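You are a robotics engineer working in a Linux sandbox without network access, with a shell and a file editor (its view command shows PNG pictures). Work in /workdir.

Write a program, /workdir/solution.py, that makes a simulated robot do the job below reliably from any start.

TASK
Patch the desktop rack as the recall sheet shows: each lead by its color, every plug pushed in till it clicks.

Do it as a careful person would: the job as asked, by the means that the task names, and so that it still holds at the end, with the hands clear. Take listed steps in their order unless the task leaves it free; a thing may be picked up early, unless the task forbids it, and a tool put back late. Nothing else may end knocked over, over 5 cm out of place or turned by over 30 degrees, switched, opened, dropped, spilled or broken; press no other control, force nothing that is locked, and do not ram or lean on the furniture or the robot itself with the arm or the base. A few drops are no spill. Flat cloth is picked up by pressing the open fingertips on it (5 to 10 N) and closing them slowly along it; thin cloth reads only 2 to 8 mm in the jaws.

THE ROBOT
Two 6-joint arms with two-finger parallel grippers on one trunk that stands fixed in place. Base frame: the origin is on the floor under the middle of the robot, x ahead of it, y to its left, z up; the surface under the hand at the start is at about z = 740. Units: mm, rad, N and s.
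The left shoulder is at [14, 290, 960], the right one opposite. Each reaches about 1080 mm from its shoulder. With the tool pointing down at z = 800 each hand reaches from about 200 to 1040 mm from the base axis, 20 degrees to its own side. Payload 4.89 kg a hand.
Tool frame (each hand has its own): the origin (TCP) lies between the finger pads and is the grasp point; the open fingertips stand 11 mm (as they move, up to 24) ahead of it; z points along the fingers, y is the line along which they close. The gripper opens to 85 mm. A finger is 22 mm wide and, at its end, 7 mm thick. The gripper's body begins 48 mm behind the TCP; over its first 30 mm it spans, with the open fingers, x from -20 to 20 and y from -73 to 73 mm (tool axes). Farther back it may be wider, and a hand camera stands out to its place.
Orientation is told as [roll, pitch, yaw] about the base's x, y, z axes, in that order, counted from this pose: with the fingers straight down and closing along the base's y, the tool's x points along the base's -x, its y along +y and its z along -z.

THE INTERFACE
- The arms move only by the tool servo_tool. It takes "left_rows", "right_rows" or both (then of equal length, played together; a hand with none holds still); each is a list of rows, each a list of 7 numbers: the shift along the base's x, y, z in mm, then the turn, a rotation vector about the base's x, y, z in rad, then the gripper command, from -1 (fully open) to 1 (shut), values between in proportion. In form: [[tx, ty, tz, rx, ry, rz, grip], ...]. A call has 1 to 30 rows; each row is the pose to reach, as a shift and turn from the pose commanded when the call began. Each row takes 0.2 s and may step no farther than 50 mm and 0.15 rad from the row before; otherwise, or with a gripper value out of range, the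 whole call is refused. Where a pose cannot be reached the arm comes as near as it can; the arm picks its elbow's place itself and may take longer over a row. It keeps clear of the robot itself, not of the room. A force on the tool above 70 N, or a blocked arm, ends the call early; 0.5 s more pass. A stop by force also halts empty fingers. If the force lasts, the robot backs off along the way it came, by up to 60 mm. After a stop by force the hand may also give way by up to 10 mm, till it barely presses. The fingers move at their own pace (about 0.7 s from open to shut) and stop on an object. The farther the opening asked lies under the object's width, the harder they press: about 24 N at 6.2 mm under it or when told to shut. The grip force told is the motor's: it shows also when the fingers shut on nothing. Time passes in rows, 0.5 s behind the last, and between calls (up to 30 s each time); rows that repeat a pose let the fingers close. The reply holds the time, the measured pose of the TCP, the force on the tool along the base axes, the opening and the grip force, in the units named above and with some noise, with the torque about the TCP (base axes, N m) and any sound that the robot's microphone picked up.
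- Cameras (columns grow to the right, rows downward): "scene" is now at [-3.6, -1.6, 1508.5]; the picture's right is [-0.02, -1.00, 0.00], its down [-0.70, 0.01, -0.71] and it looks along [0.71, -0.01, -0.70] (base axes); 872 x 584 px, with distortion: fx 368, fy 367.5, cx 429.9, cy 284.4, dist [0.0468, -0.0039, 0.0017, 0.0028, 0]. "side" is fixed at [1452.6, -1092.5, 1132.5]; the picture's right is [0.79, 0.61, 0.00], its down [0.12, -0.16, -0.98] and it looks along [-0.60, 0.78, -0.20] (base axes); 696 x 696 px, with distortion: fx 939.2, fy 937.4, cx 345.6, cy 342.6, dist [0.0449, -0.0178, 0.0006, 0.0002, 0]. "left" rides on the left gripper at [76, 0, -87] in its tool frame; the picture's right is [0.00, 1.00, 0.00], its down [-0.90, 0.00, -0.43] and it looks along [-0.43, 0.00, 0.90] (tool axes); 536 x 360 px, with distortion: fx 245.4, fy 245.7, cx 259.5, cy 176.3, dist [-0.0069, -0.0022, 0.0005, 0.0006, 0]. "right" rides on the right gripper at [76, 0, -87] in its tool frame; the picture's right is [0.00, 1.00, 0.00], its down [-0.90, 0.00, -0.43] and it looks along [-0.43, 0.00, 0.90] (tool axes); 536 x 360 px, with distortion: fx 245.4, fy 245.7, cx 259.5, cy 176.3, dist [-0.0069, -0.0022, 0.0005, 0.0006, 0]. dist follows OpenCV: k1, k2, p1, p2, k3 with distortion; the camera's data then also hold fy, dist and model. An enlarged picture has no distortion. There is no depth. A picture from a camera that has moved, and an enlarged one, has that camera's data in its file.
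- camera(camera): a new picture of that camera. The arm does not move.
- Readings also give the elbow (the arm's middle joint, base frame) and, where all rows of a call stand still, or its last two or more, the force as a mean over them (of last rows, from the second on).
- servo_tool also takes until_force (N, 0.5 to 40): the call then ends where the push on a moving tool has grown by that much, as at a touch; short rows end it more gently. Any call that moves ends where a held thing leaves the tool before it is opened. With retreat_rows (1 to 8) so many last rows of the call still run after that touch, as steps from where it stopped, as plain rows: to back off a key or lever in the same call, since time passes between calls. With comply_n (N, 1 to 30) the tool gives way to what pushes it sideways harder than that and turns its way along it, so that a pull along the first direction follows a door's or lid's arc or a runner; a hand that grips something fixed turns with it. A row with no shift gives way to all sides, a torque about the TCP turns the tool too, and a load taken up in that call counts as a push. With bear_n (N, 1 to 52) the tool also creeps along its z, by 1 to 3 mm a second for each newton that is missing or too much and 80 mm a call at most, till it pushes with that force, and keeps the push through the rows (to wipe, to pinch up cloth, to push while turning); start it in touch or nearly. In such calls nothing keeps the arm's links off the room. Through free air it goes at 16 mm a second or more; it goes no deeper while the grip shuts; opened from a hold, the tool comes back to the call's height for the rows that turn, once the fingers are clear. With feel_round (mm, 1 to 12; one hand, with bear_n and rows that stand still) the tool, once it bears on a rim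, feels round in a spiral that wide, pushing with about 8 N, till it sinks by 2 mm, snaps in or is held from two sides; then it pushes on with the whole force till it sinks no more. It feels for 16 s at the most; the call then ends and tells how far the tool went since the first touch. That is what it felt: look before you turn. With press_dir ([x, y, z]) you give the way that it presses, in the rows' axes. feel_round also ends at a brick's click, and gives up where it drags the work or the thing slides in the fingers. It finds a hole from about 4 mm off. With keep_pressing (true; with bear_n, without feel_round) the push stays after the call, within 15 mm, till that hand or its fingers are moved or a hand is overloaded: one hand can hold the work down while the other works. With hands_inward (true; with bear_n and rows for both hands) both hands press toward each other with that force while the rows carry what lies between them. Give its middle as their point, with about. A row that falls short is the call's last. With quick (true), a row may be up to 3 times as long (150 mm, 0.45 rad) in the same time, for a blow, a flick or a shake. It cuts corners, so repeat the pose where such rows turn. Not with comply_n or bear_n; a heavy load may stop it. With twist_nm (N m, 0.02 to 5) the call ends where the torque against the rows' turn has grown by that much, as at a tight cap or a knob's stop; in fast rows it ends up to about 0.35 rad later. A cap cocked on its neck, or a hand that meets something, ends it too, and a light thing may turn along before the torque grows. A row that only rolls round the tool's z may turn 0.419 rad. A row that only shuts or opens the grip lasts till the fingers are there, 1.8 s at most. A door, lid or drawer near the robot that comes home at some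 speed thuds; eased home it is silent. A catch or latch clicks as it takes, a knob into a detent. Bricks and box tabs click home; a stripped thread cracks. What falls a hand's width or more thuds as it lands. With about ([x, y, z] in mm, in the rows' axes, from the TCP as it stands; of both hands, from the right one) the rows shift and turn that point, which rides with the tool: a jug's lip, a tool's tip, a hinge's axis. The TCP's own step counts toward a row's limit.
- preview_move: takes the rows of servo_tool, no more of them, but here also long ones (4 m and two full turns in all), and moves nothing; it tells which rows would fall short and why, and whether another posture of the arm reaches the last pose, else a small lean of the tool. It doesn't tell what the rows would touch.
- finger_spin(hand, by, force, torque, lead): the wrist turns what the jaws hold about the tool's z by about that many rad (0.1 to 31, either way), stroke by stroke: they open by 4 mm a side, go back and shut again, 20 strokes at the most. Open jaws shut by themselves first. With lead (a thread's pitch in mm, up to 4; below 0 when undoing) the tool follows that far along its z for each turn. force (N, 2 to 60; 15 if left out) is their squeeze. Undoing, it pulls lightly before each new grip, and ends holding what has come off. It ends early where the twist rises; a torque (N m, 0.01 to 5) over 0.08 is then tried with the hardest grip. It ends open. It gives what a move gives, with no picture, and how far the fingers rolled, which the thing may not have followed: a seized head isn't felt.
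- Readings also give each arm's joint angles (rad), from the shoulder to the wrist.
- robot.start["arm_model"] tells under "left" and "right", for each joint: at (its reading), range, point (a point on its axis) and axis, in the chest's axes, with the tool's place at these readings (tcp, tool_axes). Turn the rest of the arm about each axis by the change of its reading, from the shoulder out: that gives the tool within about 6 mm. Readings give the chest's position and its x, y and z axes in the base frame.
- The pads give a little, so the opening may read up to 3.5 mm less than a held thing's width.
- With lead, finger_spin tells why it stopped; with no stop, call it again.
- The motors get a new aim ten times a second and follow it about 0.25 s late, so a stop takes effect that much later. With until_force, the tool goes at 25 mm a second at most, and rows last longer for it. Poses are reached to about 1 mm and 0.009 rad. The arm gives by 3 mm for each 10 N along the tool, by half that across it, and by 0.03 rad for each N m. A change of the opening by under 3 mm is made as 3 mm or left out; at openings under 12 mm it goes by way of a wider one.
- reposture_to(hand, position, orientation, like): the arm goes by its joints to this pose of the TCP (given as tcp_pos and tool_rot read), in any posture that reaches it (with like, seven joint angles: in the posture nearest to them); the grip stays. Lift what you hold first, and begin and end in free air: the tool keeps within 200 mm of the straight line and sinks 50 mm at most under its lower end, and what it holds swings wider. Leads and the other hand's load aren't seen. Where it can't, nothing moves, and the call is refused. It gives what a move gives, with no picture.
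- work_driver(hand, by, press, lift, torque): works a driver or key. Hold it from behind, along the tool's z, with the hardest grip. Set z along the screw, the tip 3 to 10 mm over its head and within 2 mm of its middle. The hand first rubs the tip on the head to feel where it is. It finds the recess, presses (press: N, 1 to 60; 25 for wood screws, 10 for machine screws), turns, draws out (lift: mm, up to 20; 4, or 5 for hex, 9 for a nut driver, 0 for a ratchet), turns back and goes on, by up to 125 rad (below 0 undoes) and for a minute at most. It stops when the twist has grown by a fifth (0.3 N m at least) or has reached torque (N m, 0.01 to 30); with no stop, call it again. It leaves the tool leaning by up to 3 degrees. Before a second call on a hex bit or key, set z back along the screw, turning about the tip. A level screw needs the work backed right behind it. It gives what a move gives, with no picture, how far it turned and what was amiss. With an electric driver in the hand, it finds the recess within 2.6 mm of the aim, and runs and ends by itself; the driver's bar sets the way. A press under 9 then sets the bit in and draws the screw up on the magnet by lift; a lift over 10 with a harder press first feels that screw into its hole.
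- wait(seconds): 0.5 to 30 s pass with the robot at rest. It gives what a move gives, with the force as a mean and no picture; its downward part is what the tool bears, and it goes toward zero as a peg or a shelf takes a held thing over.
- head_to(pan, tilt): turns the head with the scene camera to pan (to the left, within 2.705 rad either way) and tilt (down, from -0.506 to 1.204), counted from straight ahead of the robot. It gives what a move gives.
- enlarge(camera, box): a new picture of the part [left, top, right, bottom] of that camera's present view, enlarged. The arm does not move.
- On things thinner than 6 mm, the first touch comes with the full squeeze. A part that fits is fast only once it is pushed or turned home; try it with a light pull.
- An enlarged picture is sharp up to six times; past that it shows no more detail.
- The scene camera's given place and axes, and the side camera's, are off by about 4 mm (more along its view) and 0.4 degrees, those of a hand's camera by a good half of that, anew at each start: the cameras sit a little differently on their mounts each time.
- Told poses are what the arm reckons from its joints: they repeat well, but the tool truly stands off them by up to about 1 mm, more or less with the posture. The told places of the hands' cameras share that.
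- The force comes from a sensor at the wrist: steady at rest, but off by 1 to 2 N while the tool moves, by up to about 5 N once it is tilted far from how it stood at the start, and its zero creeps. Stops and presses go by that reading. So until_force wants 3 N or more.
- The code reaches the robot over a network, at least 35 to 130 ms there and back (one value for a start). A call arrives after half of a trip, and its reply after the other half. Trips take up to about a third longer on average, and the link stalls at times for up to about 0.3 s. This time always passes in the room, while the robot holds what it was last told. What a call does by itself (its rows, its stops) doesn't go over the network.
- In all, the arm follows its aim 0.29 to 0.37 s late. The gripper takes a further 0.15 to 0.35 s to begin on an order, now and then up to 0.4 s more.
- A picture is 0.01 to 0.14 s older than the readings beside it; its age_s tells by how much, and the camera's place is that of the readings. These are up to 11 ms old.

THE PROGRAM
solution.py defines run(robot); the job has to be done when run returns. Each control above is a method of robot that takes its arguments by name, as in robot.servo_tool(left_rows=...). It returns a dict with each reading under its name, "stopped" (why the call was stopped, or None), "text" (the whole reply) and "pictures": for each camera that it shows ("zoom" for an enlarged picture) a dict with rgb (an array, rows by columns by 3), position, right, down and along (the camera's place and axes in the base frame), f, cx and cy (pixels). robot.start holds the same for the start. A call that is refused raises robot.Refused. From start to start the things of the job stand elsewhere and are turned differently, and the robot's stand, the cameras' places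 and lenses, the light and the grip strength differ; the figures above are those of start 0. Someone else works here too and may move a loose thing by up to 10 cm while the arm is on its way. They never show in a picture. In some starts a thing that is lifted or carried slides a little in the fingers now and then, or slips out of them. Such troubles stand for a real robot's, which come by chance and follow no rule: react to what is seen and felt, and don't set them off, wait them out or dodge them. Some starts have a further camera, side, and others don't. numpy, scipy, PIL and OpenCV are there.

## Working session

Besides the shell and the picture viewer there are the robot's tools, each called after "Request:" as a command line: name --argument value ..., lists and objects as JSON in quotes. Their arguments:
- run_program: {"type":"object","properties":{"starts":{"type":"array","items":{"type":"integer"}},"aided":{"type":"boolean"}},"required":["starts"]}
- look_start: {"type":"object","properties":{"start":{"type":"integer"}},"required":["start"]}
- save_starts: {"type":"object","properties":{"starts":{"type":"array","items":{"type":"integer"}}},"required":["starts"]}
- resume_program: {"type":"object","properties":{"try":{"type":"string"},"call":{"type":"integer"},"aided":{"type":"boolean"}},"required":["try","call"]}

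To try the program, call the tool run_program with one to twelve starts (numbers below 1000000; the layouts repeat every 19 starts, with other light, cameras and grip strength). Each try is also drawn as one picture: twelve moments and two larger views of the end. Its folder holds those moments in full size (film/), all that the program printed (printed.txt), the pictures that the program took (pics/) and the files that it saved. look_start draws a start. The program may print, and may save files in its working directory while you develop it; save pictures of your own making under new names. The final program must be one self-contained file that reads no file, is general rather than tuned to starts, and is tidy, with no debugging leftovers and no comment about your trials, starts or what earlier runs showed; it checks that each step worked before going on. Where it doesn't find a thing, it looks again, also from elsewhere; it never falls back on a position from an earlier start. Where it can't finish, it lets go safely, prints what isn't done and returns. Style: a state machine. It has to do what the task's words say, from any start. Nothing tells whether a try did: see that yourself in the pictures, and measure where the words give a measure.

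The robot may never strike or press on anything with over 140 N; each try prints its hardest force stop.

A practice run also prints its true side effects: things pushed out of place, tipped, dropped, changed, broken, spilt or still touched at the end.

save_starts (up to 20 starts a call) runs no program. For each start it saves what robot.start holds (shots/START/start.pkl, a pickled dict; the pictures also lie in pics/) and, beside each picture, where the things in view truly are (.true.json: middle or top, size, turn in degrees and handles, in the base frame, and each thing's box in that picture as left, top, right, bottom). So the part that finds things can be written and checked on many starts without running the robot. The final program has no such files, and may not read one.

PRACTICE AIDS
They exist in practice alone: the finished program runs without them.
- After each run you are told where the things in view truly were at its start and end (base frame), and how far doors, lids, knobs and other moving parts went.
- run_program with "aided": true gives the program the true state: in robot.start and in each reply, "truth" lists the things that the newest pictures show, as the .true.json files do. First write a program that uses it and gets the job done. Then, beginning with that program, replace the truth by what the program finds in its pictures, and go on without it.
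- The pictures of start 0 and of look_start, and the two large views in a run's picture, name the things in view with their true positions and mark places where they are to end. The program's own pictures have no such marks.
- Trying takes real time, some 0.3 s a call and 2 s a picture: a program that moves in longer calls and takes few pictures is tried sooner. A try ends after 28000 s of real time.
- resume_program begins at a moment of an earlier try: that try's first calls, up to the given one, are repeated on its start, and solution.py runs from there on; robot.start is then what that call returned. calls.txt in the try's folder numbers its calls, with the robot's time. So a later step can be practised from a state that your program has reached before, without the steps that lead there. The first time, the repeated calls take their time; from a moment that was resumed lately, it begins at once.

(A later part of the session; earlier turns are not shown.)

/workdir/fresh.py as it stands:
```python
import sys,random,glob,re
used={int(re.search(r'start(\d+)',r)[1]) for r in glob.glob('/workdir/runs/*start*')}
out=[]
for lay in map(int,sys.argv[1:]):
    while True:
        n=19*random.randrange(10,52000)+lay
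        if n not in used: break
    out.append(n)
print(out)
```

Request:
run_program --starts '[837311,832639,922245,887686,244480,271138,213647,270059,215169,57965,421817,452788]'

```text
start 837311: the program ran to its end; ended at 1098 s after 419 calls; force stops 0; side effects: none; picture: runs/026_start837311/film.png
truly, at the start (base frame, mm): red lead middle [823.0, -293.0, 748.0]; red plug middle [697.0, -307.0, 751.0], turned 87.0 degrees; red plug middle [699.0, -267.0, 751.0], turned 87.0 degrees; yellow lead middle [819.0, -370.0, 748.0]; yellow plug middle [693.0, -383.0, 751.0], turned 87.0 degrees; yellow plug middle [695.0, -343.0, 751.0], turned 87.0 degrees; green lead middle [815.0, -445.0, 748.0]; green plug middle [690.0, -459.0, 751.0], turned 87.0 degrees; green plug middle [692.0, -419.0, 751.0], turned 87.0 degrees; white lead middle [824.0, 225.0, 748.0]; white plug middle [699.0, 205.0, 751.0], turned 90.0 degrees; white plug middle [699.0, 245.0, 751.0], turned 90.0 degrees; blue lead middle [824.0, 325.0, 748.0]; blue plug middle [699.0, 305.0, 751.0], turned 90.0 degrees; blue plug middle [699.0, 345.0, 751.0], turned 90.0 degrees; recall sheet middle [525.0, -50.0, 873.0], turned 90.0 degrees
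truly, at the end (base frame, mm): red lead middle [881.0, -170.0, 766.0]; red plug middle [779.0, -99.0, 784.0], turned 87.0 degrees; red plug middle [774.0, -204.0, 784.0], turned 88.0 degrees; yellow lead middle [887.0, -126.0, 768.0]; yellow plug middle [780.0, -64.0, 784.0], turned 87.0 degrees; yellow plug middle [776.0, -169.0, 784.0], turned 88.0 degrees; green lead middle [879.0, -51.0, 777.0]; green plug middle [785.0, 41.0, 784.0], turned 87.0 degrees; green plug middle [777.0, -134.0, 784.0], turned 88.0 degrees; white lead middle [890.0, 28.0, 761.0]; white plug middle [786.0, 76.0, 784.0], turned 87.0 degrees; white plug middle [782.0, -29.0, 784.0], turned 88.0 degrees; blue lead middle [890.0, 68.0, 767.0]; blue plug middle [788.0, 111.0, 784.0], turned 87.0 degrees; blue plug middle [783.0, 6.0, 784.0], turned 88.0 degrees; teal t-shirt middle [560.0, 540.0, 767.0], its own corners (two of the hem, then the upper outer ends) [[537.0, 591.0, 748.0], [566.0, 536.0, 747.0], [498.0, 508.0, 746.0], [675.0, 584.0, 746.0]], the middle of its top edge [595.0, 495.0, 747.0], 22% lying open
All plugs have clicked in as the sheet shows.

start 832639: the program ran to its end; ended at 1020 s after 396 calls; force stops 0; side effects: none; picture: runs/026_start832639/film.png
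truly, at the start (base frame, mm): red lead middle [824.0, -195.0, 748.0]; red plug middle [700.0, -221.0, 751.0], turned 93.0 degrees; red plug middle [698.0, -181.0, 751.0], turned 93.0 degrees; yellow lead middle [828.0, -271.0, 748.0]; yellow plug middle [704.0, -297.0, 751.0], turned 93.0 degrees; yellow plug middle [702.0, -257.0, 751.0], turned 93.0 degrees; green lead middle [832.0, -347.0, 748.0]; green plug middle [708.0, -373.0, 751.0], turned 93.0 degrees; green plug middle [706.0, -333.0, 751.0], turned 93.0 degrees; white lead middle [824.0, 325.0, 748.0]; white plug middle [699.0, 305.0, 751.0], turned 90.0 degrees; white plug middle [699.0, 345.0, 751.0], turned 90.0 degrees; blue lead middle [824.0, 425.0, 748.0]; blue plug middle [699.0, 405.0, 751.0], turned 90.0 degrees; blue plug middle [699.0, 445.0, 751.0], turned 90.0 degrees; recall sheet middle [525.0, 50.0, 873.0], turned 90.0 degrees
truly, at the end (base frame, mm): red lead middle [864.0, -57.0, 765.0]; red plug middle [756.0, 3.0, 784.0], turned 90.0 degrees; red plug middle [757.0, -102.0, 784.0], turned 91.0 degrees; yellow lead middle [866.0, -16.0, 767.0]; yellow plug middle [755.0, 38.0, 784.0], turned 90.0 degrees; yellow plug middle [756.0, -67.0, 784.0], turned 91.0 degrees; green lead middle [855.0, 56.0, 778.0]; green plug middle [755.0, 143.0, 784.0], turned 90.0 degrees; green plug middle [756.0, -32.0, 784.0], turned 91.0 degrees; white lead middle [864.0, 132.0, 765.0]; white plug middle [754.0, 178.0, 784.0], turned 90.0 degrees; white plug middle [755.0, 73.0, 784.0], turned 91.0 degrees; blue lead middle [864.0, 166.0, 765.0]; blue plug middle [754.0, 213.0, 784.0], turned 90.0 degrees; blue plug middle [755.0, 108.0, 784.0], turned 91.0 degrees; teal t-shirt middle [560.0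, 640.0, 767.0], its own corners (two of the hem, then the upper outer ends) [[537.0, 691.0, 748.0], [566.0, 636.0, 747.0], [498.0, 608.0, 746.0], [675.0, 684.0, 746.0]], the middle of its top edge [595.0, 595.0, 747.0], 22% lying open
All plugs have clicked in as the sheet shows.

start 922245: the program ran to its end; ended at 1086 s after 423 calls; force stops 0; side effects: none; picture: runs/026_start922245/film.png
truly, at the start (base frame, mm): red lead middle [980.0, -143.0, 748.0]; red plug middle [855.0, -163.0, 751.0], turned 90.0 degrees; red plug middle [855.0, -123.0, 751.0], turned 90.0 degrees; yellow lead middle [981.0, -219.0, 748.0]; yellow plug middle [856.0, -239.0, 751.0], turned 90.0 degrees; yellow plug middle [855.0, -199.0, 751.0], turned 90.0 degrees; green lead middle [981.0, -295.0, 748.0]; green plug middle [856.0, -315.0, 751.0], turned 90.0 degrees; green plug middle [856.0, -275.0, 751.0], turned 90.0 degrees; white lead middle [974.0, 375.0, 748.0]; white plug middle [849.0, 355.0, 751.0], turned 90.0 degrees; white plug middle [849.0, 395.0, 751.0], turned 90.0 degrees; blue lead middle [974.0, 475.0, 748.0]; blue plug middle [849.0, 455.0, 751.0], turned 90.0 degrees; blue plug middle [849.0, 495.0, 751.0], turned 90.0 degrees; recall sheet middle [675.0, 100.0, 873.0], turned 90.0 degrees
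truly, at the end (base frame, mm): red lead middle [1011.0, -8.0, 761.0]; red plug middle [901.0, 48.0, 784.0], turned 89.0 degrees; red plug middle [902.0, -57.0, 784.0], turned 90.0 degrees; yellow lead middle [1012.0, 32.0, 765.0]; yellow plug middle [901.0, 82.0, 784.0], turned 88.0 degrees; yellow plug middle [901.0, -22.0, 784.0], turned 90.0 degrees; green lead middle [1000.0, 102.0, 779.0]; green plug middle [901.0, 188.0, 784.0], turned -89.0 degrees; green plug middle [901.0, 13.0, 784.0], turned 90.0 degrees; white lead middle [1011.0, 174.0, 764.0]; white plug middle [901.0, 222.0, 784.0], turned 90.0 degrees; white plug middle [901.0, 118.0, 784.0], turned 90.0 degrees; blue lead middle [1010.0, 210.0, 765.0]; blue plug middle [901.0, 257.0, 784.0], turned 90.0 degrees; blue plug middle [901.0, 153.0, 784.0], turned 90.0 degrees; teal t-shirt middle [710.0, 690.0, 767.0], its own corners (two of the hem, then the upper outer ends) [[687.0, 741.0, 748.0], [716.0, 686.0, 747.0], [648.0, 658.0, 746.0], [825.0, 734.0, 746.0]], the middle of its top edge [745.0, 645.0, 747.0], 22% lying open
All plugs have clicked in as the sheet shows.

start 887686: the program ran to its end; ended at 1026 s after 374 calls; force stops 0; side effects: none; picture: runs/026_start887686/film.png
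truly, at the start (base frame, mm): red lead middle [924.0, -299.0, 748.0]; red plug middle [799.0, -319.0, 751.0], turned 90.0 degrees; red plug middle [799.0, -279.0, 751.0], turned 90.0 degrees; yellow lead middle [924.0, -375.0, 748.0]; yellow plug middle [799.0, -395.0, 751.0], turned 90.0 degrees; yellow plug middle [799.0, -355.0, 751.0], turned 90.0 degrees; green lead middle [924.0, -451.0, 748.0]; green plug middle [799.0, -471.0, 751.0], turned 90.0 degrees; green plug middle [799.0, -431.0, 751.0], turned 90.0 degrees; white lead middle [924.0, 225.0, 748.0]; white plug middle [799.0, 205.0, 751.0], turned 90.0 degrees; white plug middle [799.0, 245.0, 751.0], turned 90.0 degrees; blue lead middle [924.0, 325.0, 748.0]; blue plug middle [799.0, 305.0, 751.0], turned 90.0 degrees; blue plug middle [799.0, 345.0, 751.0], turned 90.0 degrees; recall sheet middle [625.0, -50.0, 873.0], turned 90.0 degrees
truly, at the end (base frame, mm): red lead middle [958.0, -162.0, 764.0]; red plug middle [849.0, -103.0, 784.0], turned 90.0 degrees; red plug middle [849.0, -207.0, 784.0], turned 90.0 degrees; yellow lead middle [960.0, -122.0, 767.0]; yellow plug middle [849.0, -68.0, 784.0], turned 90.0 degrees; yellow plug middle [849.0, -172.0, 784.0], turned 90.0 degrees; green lead middle [950.0, -49.0, 778.0]; green plug middle [849.0, 37.0, 784.0], turned 90.0 degrees; green plug middle [849.0, -137.0, 784.0], turned 90.0 degrees; white lead middle [959.0, 22.0, 765.0]; white plug middle [849.0, 72.0, 784.0], turned 90.0 degrees; white plug middle [849.0, -32.0, 784.0], turned 90.0 degrees; blue lead middle [959.0, 60.0, 765.0]; blue plug middle [849.0, 107.0, 784.0], turned 90.0 degrees; blue plug middle [849.0, 3.0, 784.0], turned 90.0 degrees; teal t-shirt middle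 [660.0, 540.0, 767.0], its own corners (two of the hem, then the upper outer ends) [[637.0, 591.0, 748.0], [666.0, 536.0, 747.0], [598.0, 508.0, 746.0], [775.0, 584.0, 746.0]], the middle of its top edge [695.0, 495.0, 747.0], 22% lying open
All plugs have clicked in as the sheet shows.

start 244480: the program ran to its end; ended at 1098 s after 412 calls; force stops 0; side effects: none; picture: runs/026_start244480/film.png
truly, at the start (base frame, mm): red lead middle [870.0, -308.0, 748.0]; red plug middle [745.0, -326.0, 751.0], turned 89.0 degrees; red plug middle [746.0, -286.0, 751.0], turned 89.0 degrees; yellow lead middle [869.0, -385.0, 748.0]; yellow plug middle [744.0, -402.0, 751.0], turned 89.0 degrees; yellow plug middle [744.0, -362.0, 751.0], turned 89.0 degrees; green lead middle [867.0, -461.0, 748.0]; green plug middle [742.0, -478.0, 751.0], turned 89.0 degrees; green plug middle [743.0, -438.0, 751.0], turned 89.0 degrees; white lead middle [874.0, 225.0, 748.0]; white plug middle [749.0, 205.0, 751.0], turned 90.0 degrees; white plug middle [749.0, 245.0, 751.0], turned 90.0 degrees; blue lead middle [874.0, 325.0, 748.0]; blue plug middle [749.0, 305.0, 751.0], turned 90.0 degrees; blue plug middle [749.0, 345.0, 751.0], turned 90.0 degrees; recall sheet middle [575.0, -50.0, 873.0], turned 90.0 degrees
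truly, at the end (base frame, mm): red lead middle [928.0, -160.0, 763.0]; red plug middle [822.0, -99.0, 784.0], turned 89.0 degrees; red plug middle [822.0, -203.0, 784.0], turned 90.0 degrees; yellow lead middle [929.0, -125.0, 767.0]; yellow plug middle [822.0, -64.0, 784.0], turned 90.0 degrees; yellow plug middle [822.0, -168.0, 784.0], turned 90.0 degrees; green lead middle [920.0, -47.0, 777.0]; green plug middle [822.0, 41.0, 784.0], turned 89.0 degrees; green plug middle [822.0, -133.0, 784.0], turned 90.0 degrees; white lead middle [929.0, 35.0, 764.0]; white plug middle [822.0, 76.0, 784.0], turned 90.0 degrees; white plug middle [822.0, -28.0, 784.0], turned 90.0 degrees; blue lead middle [931.0, 65.0, 769.0]; blue plug middle [822.0, 111.0, 784.0], turned 90.0 degrees; blue plug middle [822.0, 7.0, 784.0], turned 90.0 degrees; teal t-shirt middle [610.0, 540.0, 767.0], its own corners (two of the hem, then the upper outer ends) [[587.0, 591.0, 748.0], [616.0, 536.0, 747.0], [548.0, 508.0, 746.0], [725.0, 584.0, 746.0]], the middle of its top edge [645.0, 495.0, 747.0], 22% lying open
All plugs have clicked in as the sheet shows.

start 271138: the program ran to its end; ended at 1019 s after 406 calls; force stops 0; side effects: none; picture: runs/026_start271138/film.png
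truly, at the start (base frame, mm): red lead middle [977.0, -259.0, 748.0]; red plug middle [852.0, -276.0, 751.0], turned 89.0 degrees; red plug middle [853.0, -236.0, 751.0], turned 89.0 degrees; yellow lead middle [975.0, -335.0, 748.0]; yellow plug middle [850.0, -352.0, 751.0], turned 89.0 degrees; yellow plug middle [851.0, -312.0, 751.0], turned 89.0 degrees; green lead middle [973.0, -411.0, 748.0]; green plug middle [848.0, -428.0, 751.0], turned 89.0 degrees; green plug middle [849.0, -388.0, 751.0], turned 89.0 degrees; white lead middle [974.0, 275.0, 748.0]; white plug middle [849.0, 255.0, 751.0], turned 90.0 degrees; white plug middle [849.0, 295.0, 751.0], turned 90.0 degrees; blue lead middle [974.0, 375.0, 748.0]; blue plug middle [849.0, 355.0, 751.0], turned 90.0 degrees; blue plug middle [849.0, 395.0, 751.0], turned 90.0 degrees; recall sheet middle [675.0, 0.0, 873.0], turned 90.0 degrees
truly, at the end (base frame, mm): red lead middle [1011.0, -108.0, 763.0]; red plug middle [901.0, -53.0, 784.0], turned 90.0 degrees; red plug middle [901.0, -157.0, 784.0], turned 90.0 degrees; yellow lead middle [1012.0, -70.0, 766.0]; yellow plug middle [901.0, -18.0, 784.0], turned 90.0 degrees; yellow plug middle [901.0, -122.0, 784.0], turned 90.0 degrees; green lead middle [1001.0, 2.0, 780.0]; green plug middle [901.0, 88.0, 784.0], turned -89.0 degrees; green plug middle [901.0, -87.0, 784.0], turned 90.0 degrees; white lead middle [1011.0, 73.0, 764.0]; white plug middle [901.0, 122.0, 784.0], turned 90.0 degrees; white plug middle [901.0, 18.0, 784.0], turned 90.0 degrees; blue lead middle [1011.0, 111.0, 765.0]; blue plug middle [901.0, 157.0, 784.0], turned 90.0 degrees; blue plug middle [901.0, 53.0, 784.0], turned 91.0 degrees; teal t-shirt middle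 [710.0, 590.0, 767.0], its own corners (two of the hem, then the upper outer ends) [[687.0, 641.0, 748.0], [716.0, 586.0, 747.0], [648.0, 558.0, 746.0], [825.0, 634.0, 746.0]], the middle of its top edge [745.0, 545.0, 747.0], 22% lying open
All plugs have clicked in as the sheet shows.

start 213647: the program ran to its end; ended at 1078 s after 420 calls; force stops 0; side effects: none; picture: runs/026_start213647/film.png
truly, at the start (base frame, mm): red lead middle [917.0, -192.0, 748.0]; red plug middle [794.0, -220.0, 751.0], turned 93.0 degrees; red plug middle [791.0, -180.0, 751.0], turned 94.0 degrees; yellow lead middle [922.0, -268.0, 748.0]; yellow plug middle [798.0, -295.0, 751.0], turned 93.0 degrees; yellow plug middle [796.0, -256.0, 751.0], turned 93.0 degrees; green lead middle [926.0, -344.0, 748.0]; green plug middle [803.0, -371.0, 751.0], turned 93.0 degrees; green plug middle [801.0, -331.0, 751.0], turned 93.0 degrees; white lead middle [924.0, 325.0, 748.0]; white plug middle [799.0, 305.0, 751.0], turned 90.0 degrees; white plug middle [799.0, 345.0, 751.0], turned 90.0 degrees; blue lead middle [924.0, 425.0, 748.0]; blue plug middle [799.0, 405.0, 751.0], turned 90.0 degrees; blue plug middle [799.0, 445.0, 751.0], turned 90.0 degrees; lead tray middle [885.0, 375.0, 745.0], turned 90.0 degrees
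truly, at the end (base frame, mm): red lead middle [968.0, -55.0, 763.0]; red plug middle [861.0, 4.0, 784.0], turned 90.0 degrees; red plug middle [861.0, -100.0, 784.0], turned 91.0 degrees; yellow lead middle [971.0, -16.0, 766.0]; yellow plug middle [862.0, 39.0, 784.0], turned 90.0 degrees; yellow plug middle [861.0, -65.0, 784.0], turned 91.0 degrees; green lead middle [959.0, 59.0, 780.0]; green plug middle [860.0, 144.0, 784.0], turned -89.0 degrees; green plug middle [861.0, -30.0, 784.0], turned 91.0 degrees; white lead middle [969.0, 134.0, 764.0]; white plug middle [860.0, 179.0, 784.0], turned 90.0 degrees; white plug middle [860.0, 75.0, 784.0], turned 91.0 degrees; blue lead middle [969.0, 169.0, 765.0]; blue plug middle [860.0, 214.0, 784.0], turned 90.0 degrees; blue plug middle [860.0, 110.0, 784.0], turned 91.0 degrees; teal t-shirt middle [660.0, 640.0, 767.0], its own corners (two of the hem, then the upper outer ends) [[637.0, 691.0, 748.0], [666.0, 636.0, 747.0], [598.0, 608.0, 746.0], [775.0, 684.0, 746.0]], the middle of its top edge [695.0, 595.0, 747.0], 22% lying open
All plugs have clicked in as the sheet shows.

start 270059: the program ran to its end; ended at 1001 s after 405 calls; force stops 0; side effects: none; picture: runs/026_start270059/film.png
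truly, at the start (base frame, mm): red lead middle [974.0, -299.0, 748.0]; red plug middle [849.0, -319.0, 751.0], turned 90.0 degrees; red plug middle [849.0, -279.0, 751.0], turned 90.0 degrees; yellow lead middle [974.0, -375.0, 748.0]; yellow plug middle [849.0, -395.0, 751.0], turned 90.0 degrees; yellow plug middle [849.0, -355.0, 751.0], turned 90.0 degrees; green lead middle [974.0, -451.0, 748.0]; green plug middle [849.0, -471.0, 751.0], turned 90.0 degrees; green plug middle [849.0, -431.0, 751.0], turned 90.0 degrees; white lead middle [974.0, 223.0, 748.0]; white plug middle [849.0, 203.0, 751.0], turned 90.0 degrees; white plug middle [849.0, 243.0, 751.0], turned 90.0 degrees; blue lead middle [973.0, 323.0, 748.0]; blue plug middle [848.0, 303.0, 751.0], turned 90.0 degrees; blue plug middle [848.0, 343.0, 751.0], turned 90.0 degrees; recall sheet middle [675.0, -47.0, 873.0], turned 90.0 degrees
truly, at the end (base frame, mm): red lead middle [1010.0, -160.0, 764.0]; red plug middle [901.0, -103.0, 784.0], turned 90.0 degrees; red plug middle [901.0, -207.0, 784.0], turned 91.0 degrees; yellow lead middle [1012.0, -120.0, 766.0]; yellow plug middle [901.0, -68.0, 784.0], turned 90.0 degrees; yellow plug middle [901.0, -172.0, 784.0], turned 90.0 degrees; green lead middle [1001.0, -48.0, 780.0]; green plug middle [901.0, 37.0, 784.0], turned -89.0 degrees; green plug middle [901.0, -137.0, 784.0], turned 90.0 degrees; white lead middle [1011.0, 22.0, 764.0]; white plug middle [901.0, 72.0, 784.0], turned 90.0 degrees; white plug middle [901.0, -32.0, 784.0], turned 91.0 degrees; blue lead middle [1010.0, 60.0, 764.0]; blue plug middle [901.0, 107.0, 784.0], turned 90.0 degrees; blue plug middle [901.0, 3.0, 784.0], turned 91.0 degrees; teal t-shirt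 middle [710.0, 540.0, 767.0], its own corners (two of the hem, then the upper outer ends) [[687.0, 591.0, 748.0], [716.0, 536.0, 747.0], [648.0, 508.0, 746.0], [825.0, 584.0, 746.0]], the middle of its top edge [745.0, 495.0, 747.0], 22% lying open
All plugs have clicked in as the sheet shows.

start 215169: the program ran to its end; ended at 1059 s after 413 calls; force stops 0; side effects: none; picture: runs/026_start215169/film.png
truly, at the start (base frame, mm): red lead middle [876.0, -161.0, 748.0]; red plug middle [752.0, -186.0, 751.0], turned 92.0 degrees; red plug middle [751.0, -146.0, 751.0], turned 92.0 degrees; yellow lead middle [880.0, -237.0, 748.0]; yellow plug middle [755.0, -262.0, 751.0], turned 92.0 degrees; yellow plug middle [754.0, -222.0, 751.0], turned 92.0 degrees; green lead middle [883.0, -313.0, 748.0]; green plug middle [759.0, -338.0, 751.0], turned 92.0 degrees; green plug middle [757.0, -298.0, 751.0], turned 92.0 degrees; white lead middle [864.0, 377.0, 748.0]; white plug middle [739.0, 357.0, 751.0], turned 90.0 degrees; white plug middle [739.0, 397.0, 751.0], turned 90.0 degrees; blue lead middle [864.0, 478.0, 748.0]; blue plug middle [739.0, 457.0, 751.0], turned 90.0 degrees; blue plug middle [739.0, 497.0, 751.0], turned 90.0 degrees; lead tray middle [840.0, -239.0, 745.0], turned 92.0 degrees
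truly, at the end (base frame, mm): red lead middle [909.0, -10.0, 764.0]; red plug middle [800.0, 47.0, 784.0], turned 90.0 degrees; red plug middle [800.0, -57.0, 784.0], turned 90.0 degrees; yellow lead middle [911.0, 30.0, 766.0]; yellow plug middle [800.0, 82.0, 784.0], turned 89.0 degrees; yellow plug middle [800.0, -22.0, 784.0], turned 90.0 degrees; green lead middle [902.0, 103.0, 779.0]; green plug middle [800.0, 188.0, 784.0], turned -91.0 degrees; green plug middle [800.0, 13.0, 784.0], turned 90.0 degrees; white lead middle [909.0, 177.0, 765.0]; white plug middle [800.0, 222.0, 784.0], turned 90.0 degrees; white plug middle [800.0, 118.0, 784.0], turned 90.0 degrees; blue lead middle [909.0, 211.0, 766.0]; blue plug middle [800.0, 257.0, 784.0], turned 90.0 degrees; blue plug middle [800.0, 153.0, 784.0], turned 90.0 degrees; teal t-shirt middle [610.0, 690.0, 767.0], its own corners (two of the hem, then the upper outer ends) [[587.0, 741.0, 748.0], [616.0, 686.0, 747.0], [548.0, 658.0, 746.0], [725.0, 734.0, 746.0]], the middle of its top edge [645.0, 645.0, 747.0], 22% lying open
All plugs have clicked in as the sheet shows.

start 57965: the program ran to its end; ended at 1026 s after 395 calls; force stops 0; side effects: none; picture: runs/026_start57965/film.png
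truly, at the start (base frame, mm): red lead middle [924.0, -249.0, 748.0]; red plug middle [799.0, -269.0, 751.0], turned 90.0 degrees; red plug middle [799.0, -229.0, 751.0], turned 90.0 degrees; yellow lead middle [924.0, -325.0, 748.0]; yellow plug middle [799.0, -345.0, 751.0], turned 90.0 degrees; yellow plug middle [799.0, -305.0, 751.0], turned 90.0 degrees; green lead middle [924.0, -401.0, 748.0]; green plug middle [799.0, -421.0, 751.0], turned 90.0 degrees; green plug middle [799.0, -381.0, 751.0], turned 90.0 degrees; white lead middle [924.0, 275.0, 748.0]; white plug middle [799.0, 255.0, 751.0], turned 90.0 degrees; white plug middle [799.0, 295.0, 751.0], turned 90.0 degrees; blue lead middle [924.0, 375.0, 748.0]; blue plug middle [799.0, 355.0, 751.0], turned 90.0 degrees; blue plug middle [799.0, 395.0, 751.0], turned 90.0 degrees; recall sheet middle [625.0, 0.0, 873.0], turned 90.0 degrees
truly, at the end (base frame, mm): red lead middle [959.0, -112.0, 764.0]; red plug middle [851.0, -53.0, 784.0], turned 90.0 degrees; red plug middle [851.0, -157.0, 784.0], turned 90.0 degrees; yellow lead middle [961.0, -71.0, 766.0]; yellow plug middle [851.0, -18.0, 784.0], turned 90.0 degrees; yellow plug middle [851.0, -122.0, 784.0], turned 90.0 degrees; green lead middle [952.0, 2.0, 778.0]; green plug middle [851.0, 87.0, 784.0], turned 90.0 degrees; green plug middle [851.0, -87.0, 784.0], turned 90.0 degrees; white lead middle [960.0, 74.0, 764.0]; white plug middle [851.0, 122.0, 784.0], turned 90.0 degrees; white plug middle [851.0, 18.0, 784.0], turned 90.0 degrees; blue lead middle [960.0, 109.0, 765.0]; blue plug middle [851.0, 157.0, 784.0], turned 90.0 degrees; blue plug middle [851.0, 53.0, 784.0], turned 90.0 degrees; teal t-shirt middle [660.0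, 590.0, 767.0], its own corners (two of the hem, then the upper outer ends) [[637.0, 641.0, 748.0], [666.0, 586.0, 747.0], [598.0, 558.0, 746.0], [775.0, 634.0, 746.0]], the middle of its top edge [695.0, 545.0, 747.0], 22% lying open
All plugs have clicked in as the sheet shows.

start 421817: the program ran to its end; ended at 1045 s after 395 calls; force stops 0; side effects: none; picture: runs/026_start421817/film.png
truly, at the start (base frame, mm): red lead middle [972.0, -209.0, 748.0]; red plug middle [847.0, -223.0, 751.0], turned 87.0 degrees; red plug middle [849.0, -183.0, 751.0], turned 87.0 degrees; yellow lead middle [969.0, -285.0, 748.0]; yellow plug middle [843.0, -299.0, 751.0], turned 87.0 degrees; yellow plug middle [845.0, -259.0, 751.0], turned 87.0 degrees; green lead middle [965.0, -361.0, 748.0]; green plug middle [839.0, -375.0, 751.0], turned 87.0 degrees; green plug middle [841.0, -335.0, 751.0], turned 87.0 degrees; white lead middle [974.0, 325.0, 748.0]; white plug middle [849.0, 305.0, 751.0], turned 90.0 degrees; white plug middle [849.0, 345.0, 751.0], turned 90.0 degrees; blue lead middle [974.0, 425.0, 748.0]; blue plug middle [849.0, 405.0, 751.0], turned 90.0 degrees; blue plug middle [849.0, 445.0, 751.0], turned 90.0 degrees; recall sheet middle [675.0, 50.0, 873.0], turned 90.0 degrees
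truly, at the end (base frame, mm): red lead middle [1011.0, -58.0, 764.0]; red plug middle [901.0, -3.0, 784.0], turned 89.0 degrees; red plug middle [901.0, -107.0, 784.0], turned 90.0 degrees; yellow lead middle [1012.0, -19.0, 766.0]; yellow plug middle [901.0, 32.0, 784.0], turned 89.0 degrees; yellow plug middle [901.0, -72.0, 784.0], turned 90.0 degrees; green lead middle [1000.0, 51.0, 782.0]; green plug middle [901.0, 137.0, 784.0], turned -90.0 degrees; green plug middle [901.0, -37.0, 784.0], turned 90.0 degrees; white lead middle [1011.0, 122.0, 764.0]; white plug middle [901.0, 172.0, 784.0], turned 90.0 degrees; white plug middle [901.0, 68.0, 784.0], turned 90.0 degrees; blue lead middle [1011.0, 160.0, 765.0]; blue plug middle [901.0, 207.0, 784.0], turned 90.0 degrees; blue plug middle [901.0, 103.0, 784.0], turned 90.0 degrees; teal t-shirt middle [710.0, 640.0, 767.0], its own corners (two of the hem, then the upper outer ends) [[687.0, 691.0, 748.0], [716.0, 636.0, 747.0], [648.0, 608.0, 746.0], [825.0, 684.0, 746.0]], the middle of its top edge [745.0, 595.0, 747.0], 22% lying open
All plugs have clicked in as the sheet shows.

start 452788: the program ran to its end; ended at 1072 s after 418 calls; force stops 0; side effects: none; picture: runs/026_start452788/film.png
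truly, at the start (base frame, mm): red lead middle [974.0, -149.0, 748.0]; red plug middle [849.0, -169.0, 751.0], turned 90.0 degrees; red plug middle [849.0, -129.0, 751.0], turned 90.0 degrees; yellow lead middle [974.0, -225.0, 748.0]; yellow plug middle [849.0, -245.0, 751.0], turned 90.0 degrees; yellow plug middle [849.0, -205.0, 751.0], turned 90.0 degrees; green lead middle [974.0, -301.0, 748.0]; green plug middle [849.0, -321.0, 751.0], turned 90.0 degrees; green plug middle [849.0, -281.0, 751.0], turned 90.0 degrees; white lead middle [974.0, 375.0, 748.0]; white plug middle [849.0, 355.0, 751.0], turned 90.0 degrees; white plug middle [849.0, 395.0, 751.0], turned 90.0 degrees; blue lead middle [974.0, 475.0, 748.0]; blue plug middle [849.0, 455.0, 751.0], turned 90.0 degrees; blue plug middle [849.0, 495.0, 751.0], turned 90.0 degrees; recall sheet middle [675.0, 100.0, 873.0], turned 90.0 degrees
truly, at the end (base frame, mm): red lead middle [1010.0, -9.0, 762.0]; red plug middle [901.0, 48.0, 784.0], turned 89.0 degrees; red plug middle [901.0, -57.0, 784.0], turned 90.0 degrees; yellow lead middle [1012.0, 31.0, 765.0]; yellow plug middle [901.0, 83.0, 784.0], turned 88.0 degrees; yellow plug middle [901.0, -22.0, 784.0], turned 90.0 degrees; green lead middle [1000.0, 102.0, 779.0]; green plug middle [901.0, 188.0, 784.0], turned -90.0 degrees; green plug middle [901.0, 13.0, 784.0], turned 90.0 degrees; white lead middle [1010.0, 176.0, 764.0]; white plug middle [901.0, 222.0, 784.0], turned 90.0 degrees; white plug middle [901.0, 118.0, 784.0], turned 91.0 degrees; blue lead middle [1010.0, 209.0, 764.0]; blue plug middle [901.0, 258.0, 784.0], turned 90.0 degrees; blue plug middle [901.0, 153.0, 784.0], turned 91.0 degrees; teal t-shirt middle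 [710.0, 690.0, 767.0], its own corners (two of the hem, then the upper outer ends) [[687.0, 741.0, 748.0], [716.0, 686.0, 747.0], [648.0, 658.0, 746.0], [825.0, 734.0, 746.0]], the middle of its top edge [745.0, 645.0, 747.0], 22% lying open
All plugs have clicked in as the sheet shows.
```

```bash
cd /workdir && ls runs/026_start270059/pics | grep png | head -8; ls runs/026_start270059/pics | grep png | tail -14; ls runs/026_start270059 runs/026_start270059/film; python3 fresh.py 1 3 5 9 10 14 16 4 12 17
```

```text
000_left.png
000_right.png
000_scene.png
000_side.png
005_right.png
008_right.png
009_zoom.png
011_zoom.png
433_right.png
434_zoom.png
435_zoom.png
436_zoom.png
438_right.png
439_zoom.png
440_zoom.png
441_zoom.png
445_left.png
446_zoom.png
447_zoom.png
448_zoom.png
450_left.png
451_zoom.png
runs/026_start270059:
calls.txt
film
film.png
pics
printed.txt
solution.py

runs/026_start270059/film:
00_0s.png
01_46s.png
02_95s.png
03_144s.png
04_188s.png
05_245s.png
06_306s.png
07_383s.png
08_485s.png
09_676s.png
10_846s.png
11_1001s.png
[838053, 273356, 477152, 864110, 490153, 982580, 423165, 91413, 301124, 177382]
```

```bash
cd /workdir && python3 - <<'EOF'
import cv2,numpy as np
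d='runs/026_start270059/pics/'
ims=[cv2.imread(d+n) for n in ('009_zoom.png','433_right.png','438_right.png','450_left.png')]
ims=[cv2.resize(i,(640,430),interpolation=cv2.INTER_CUBIC) for i in ims]
cv2.imwrite('view/final_check.png',np.vstack([np.hstack(ims[:2]),np.hstack(ims[2:])]))
EOF
```

```text
(no output)
```

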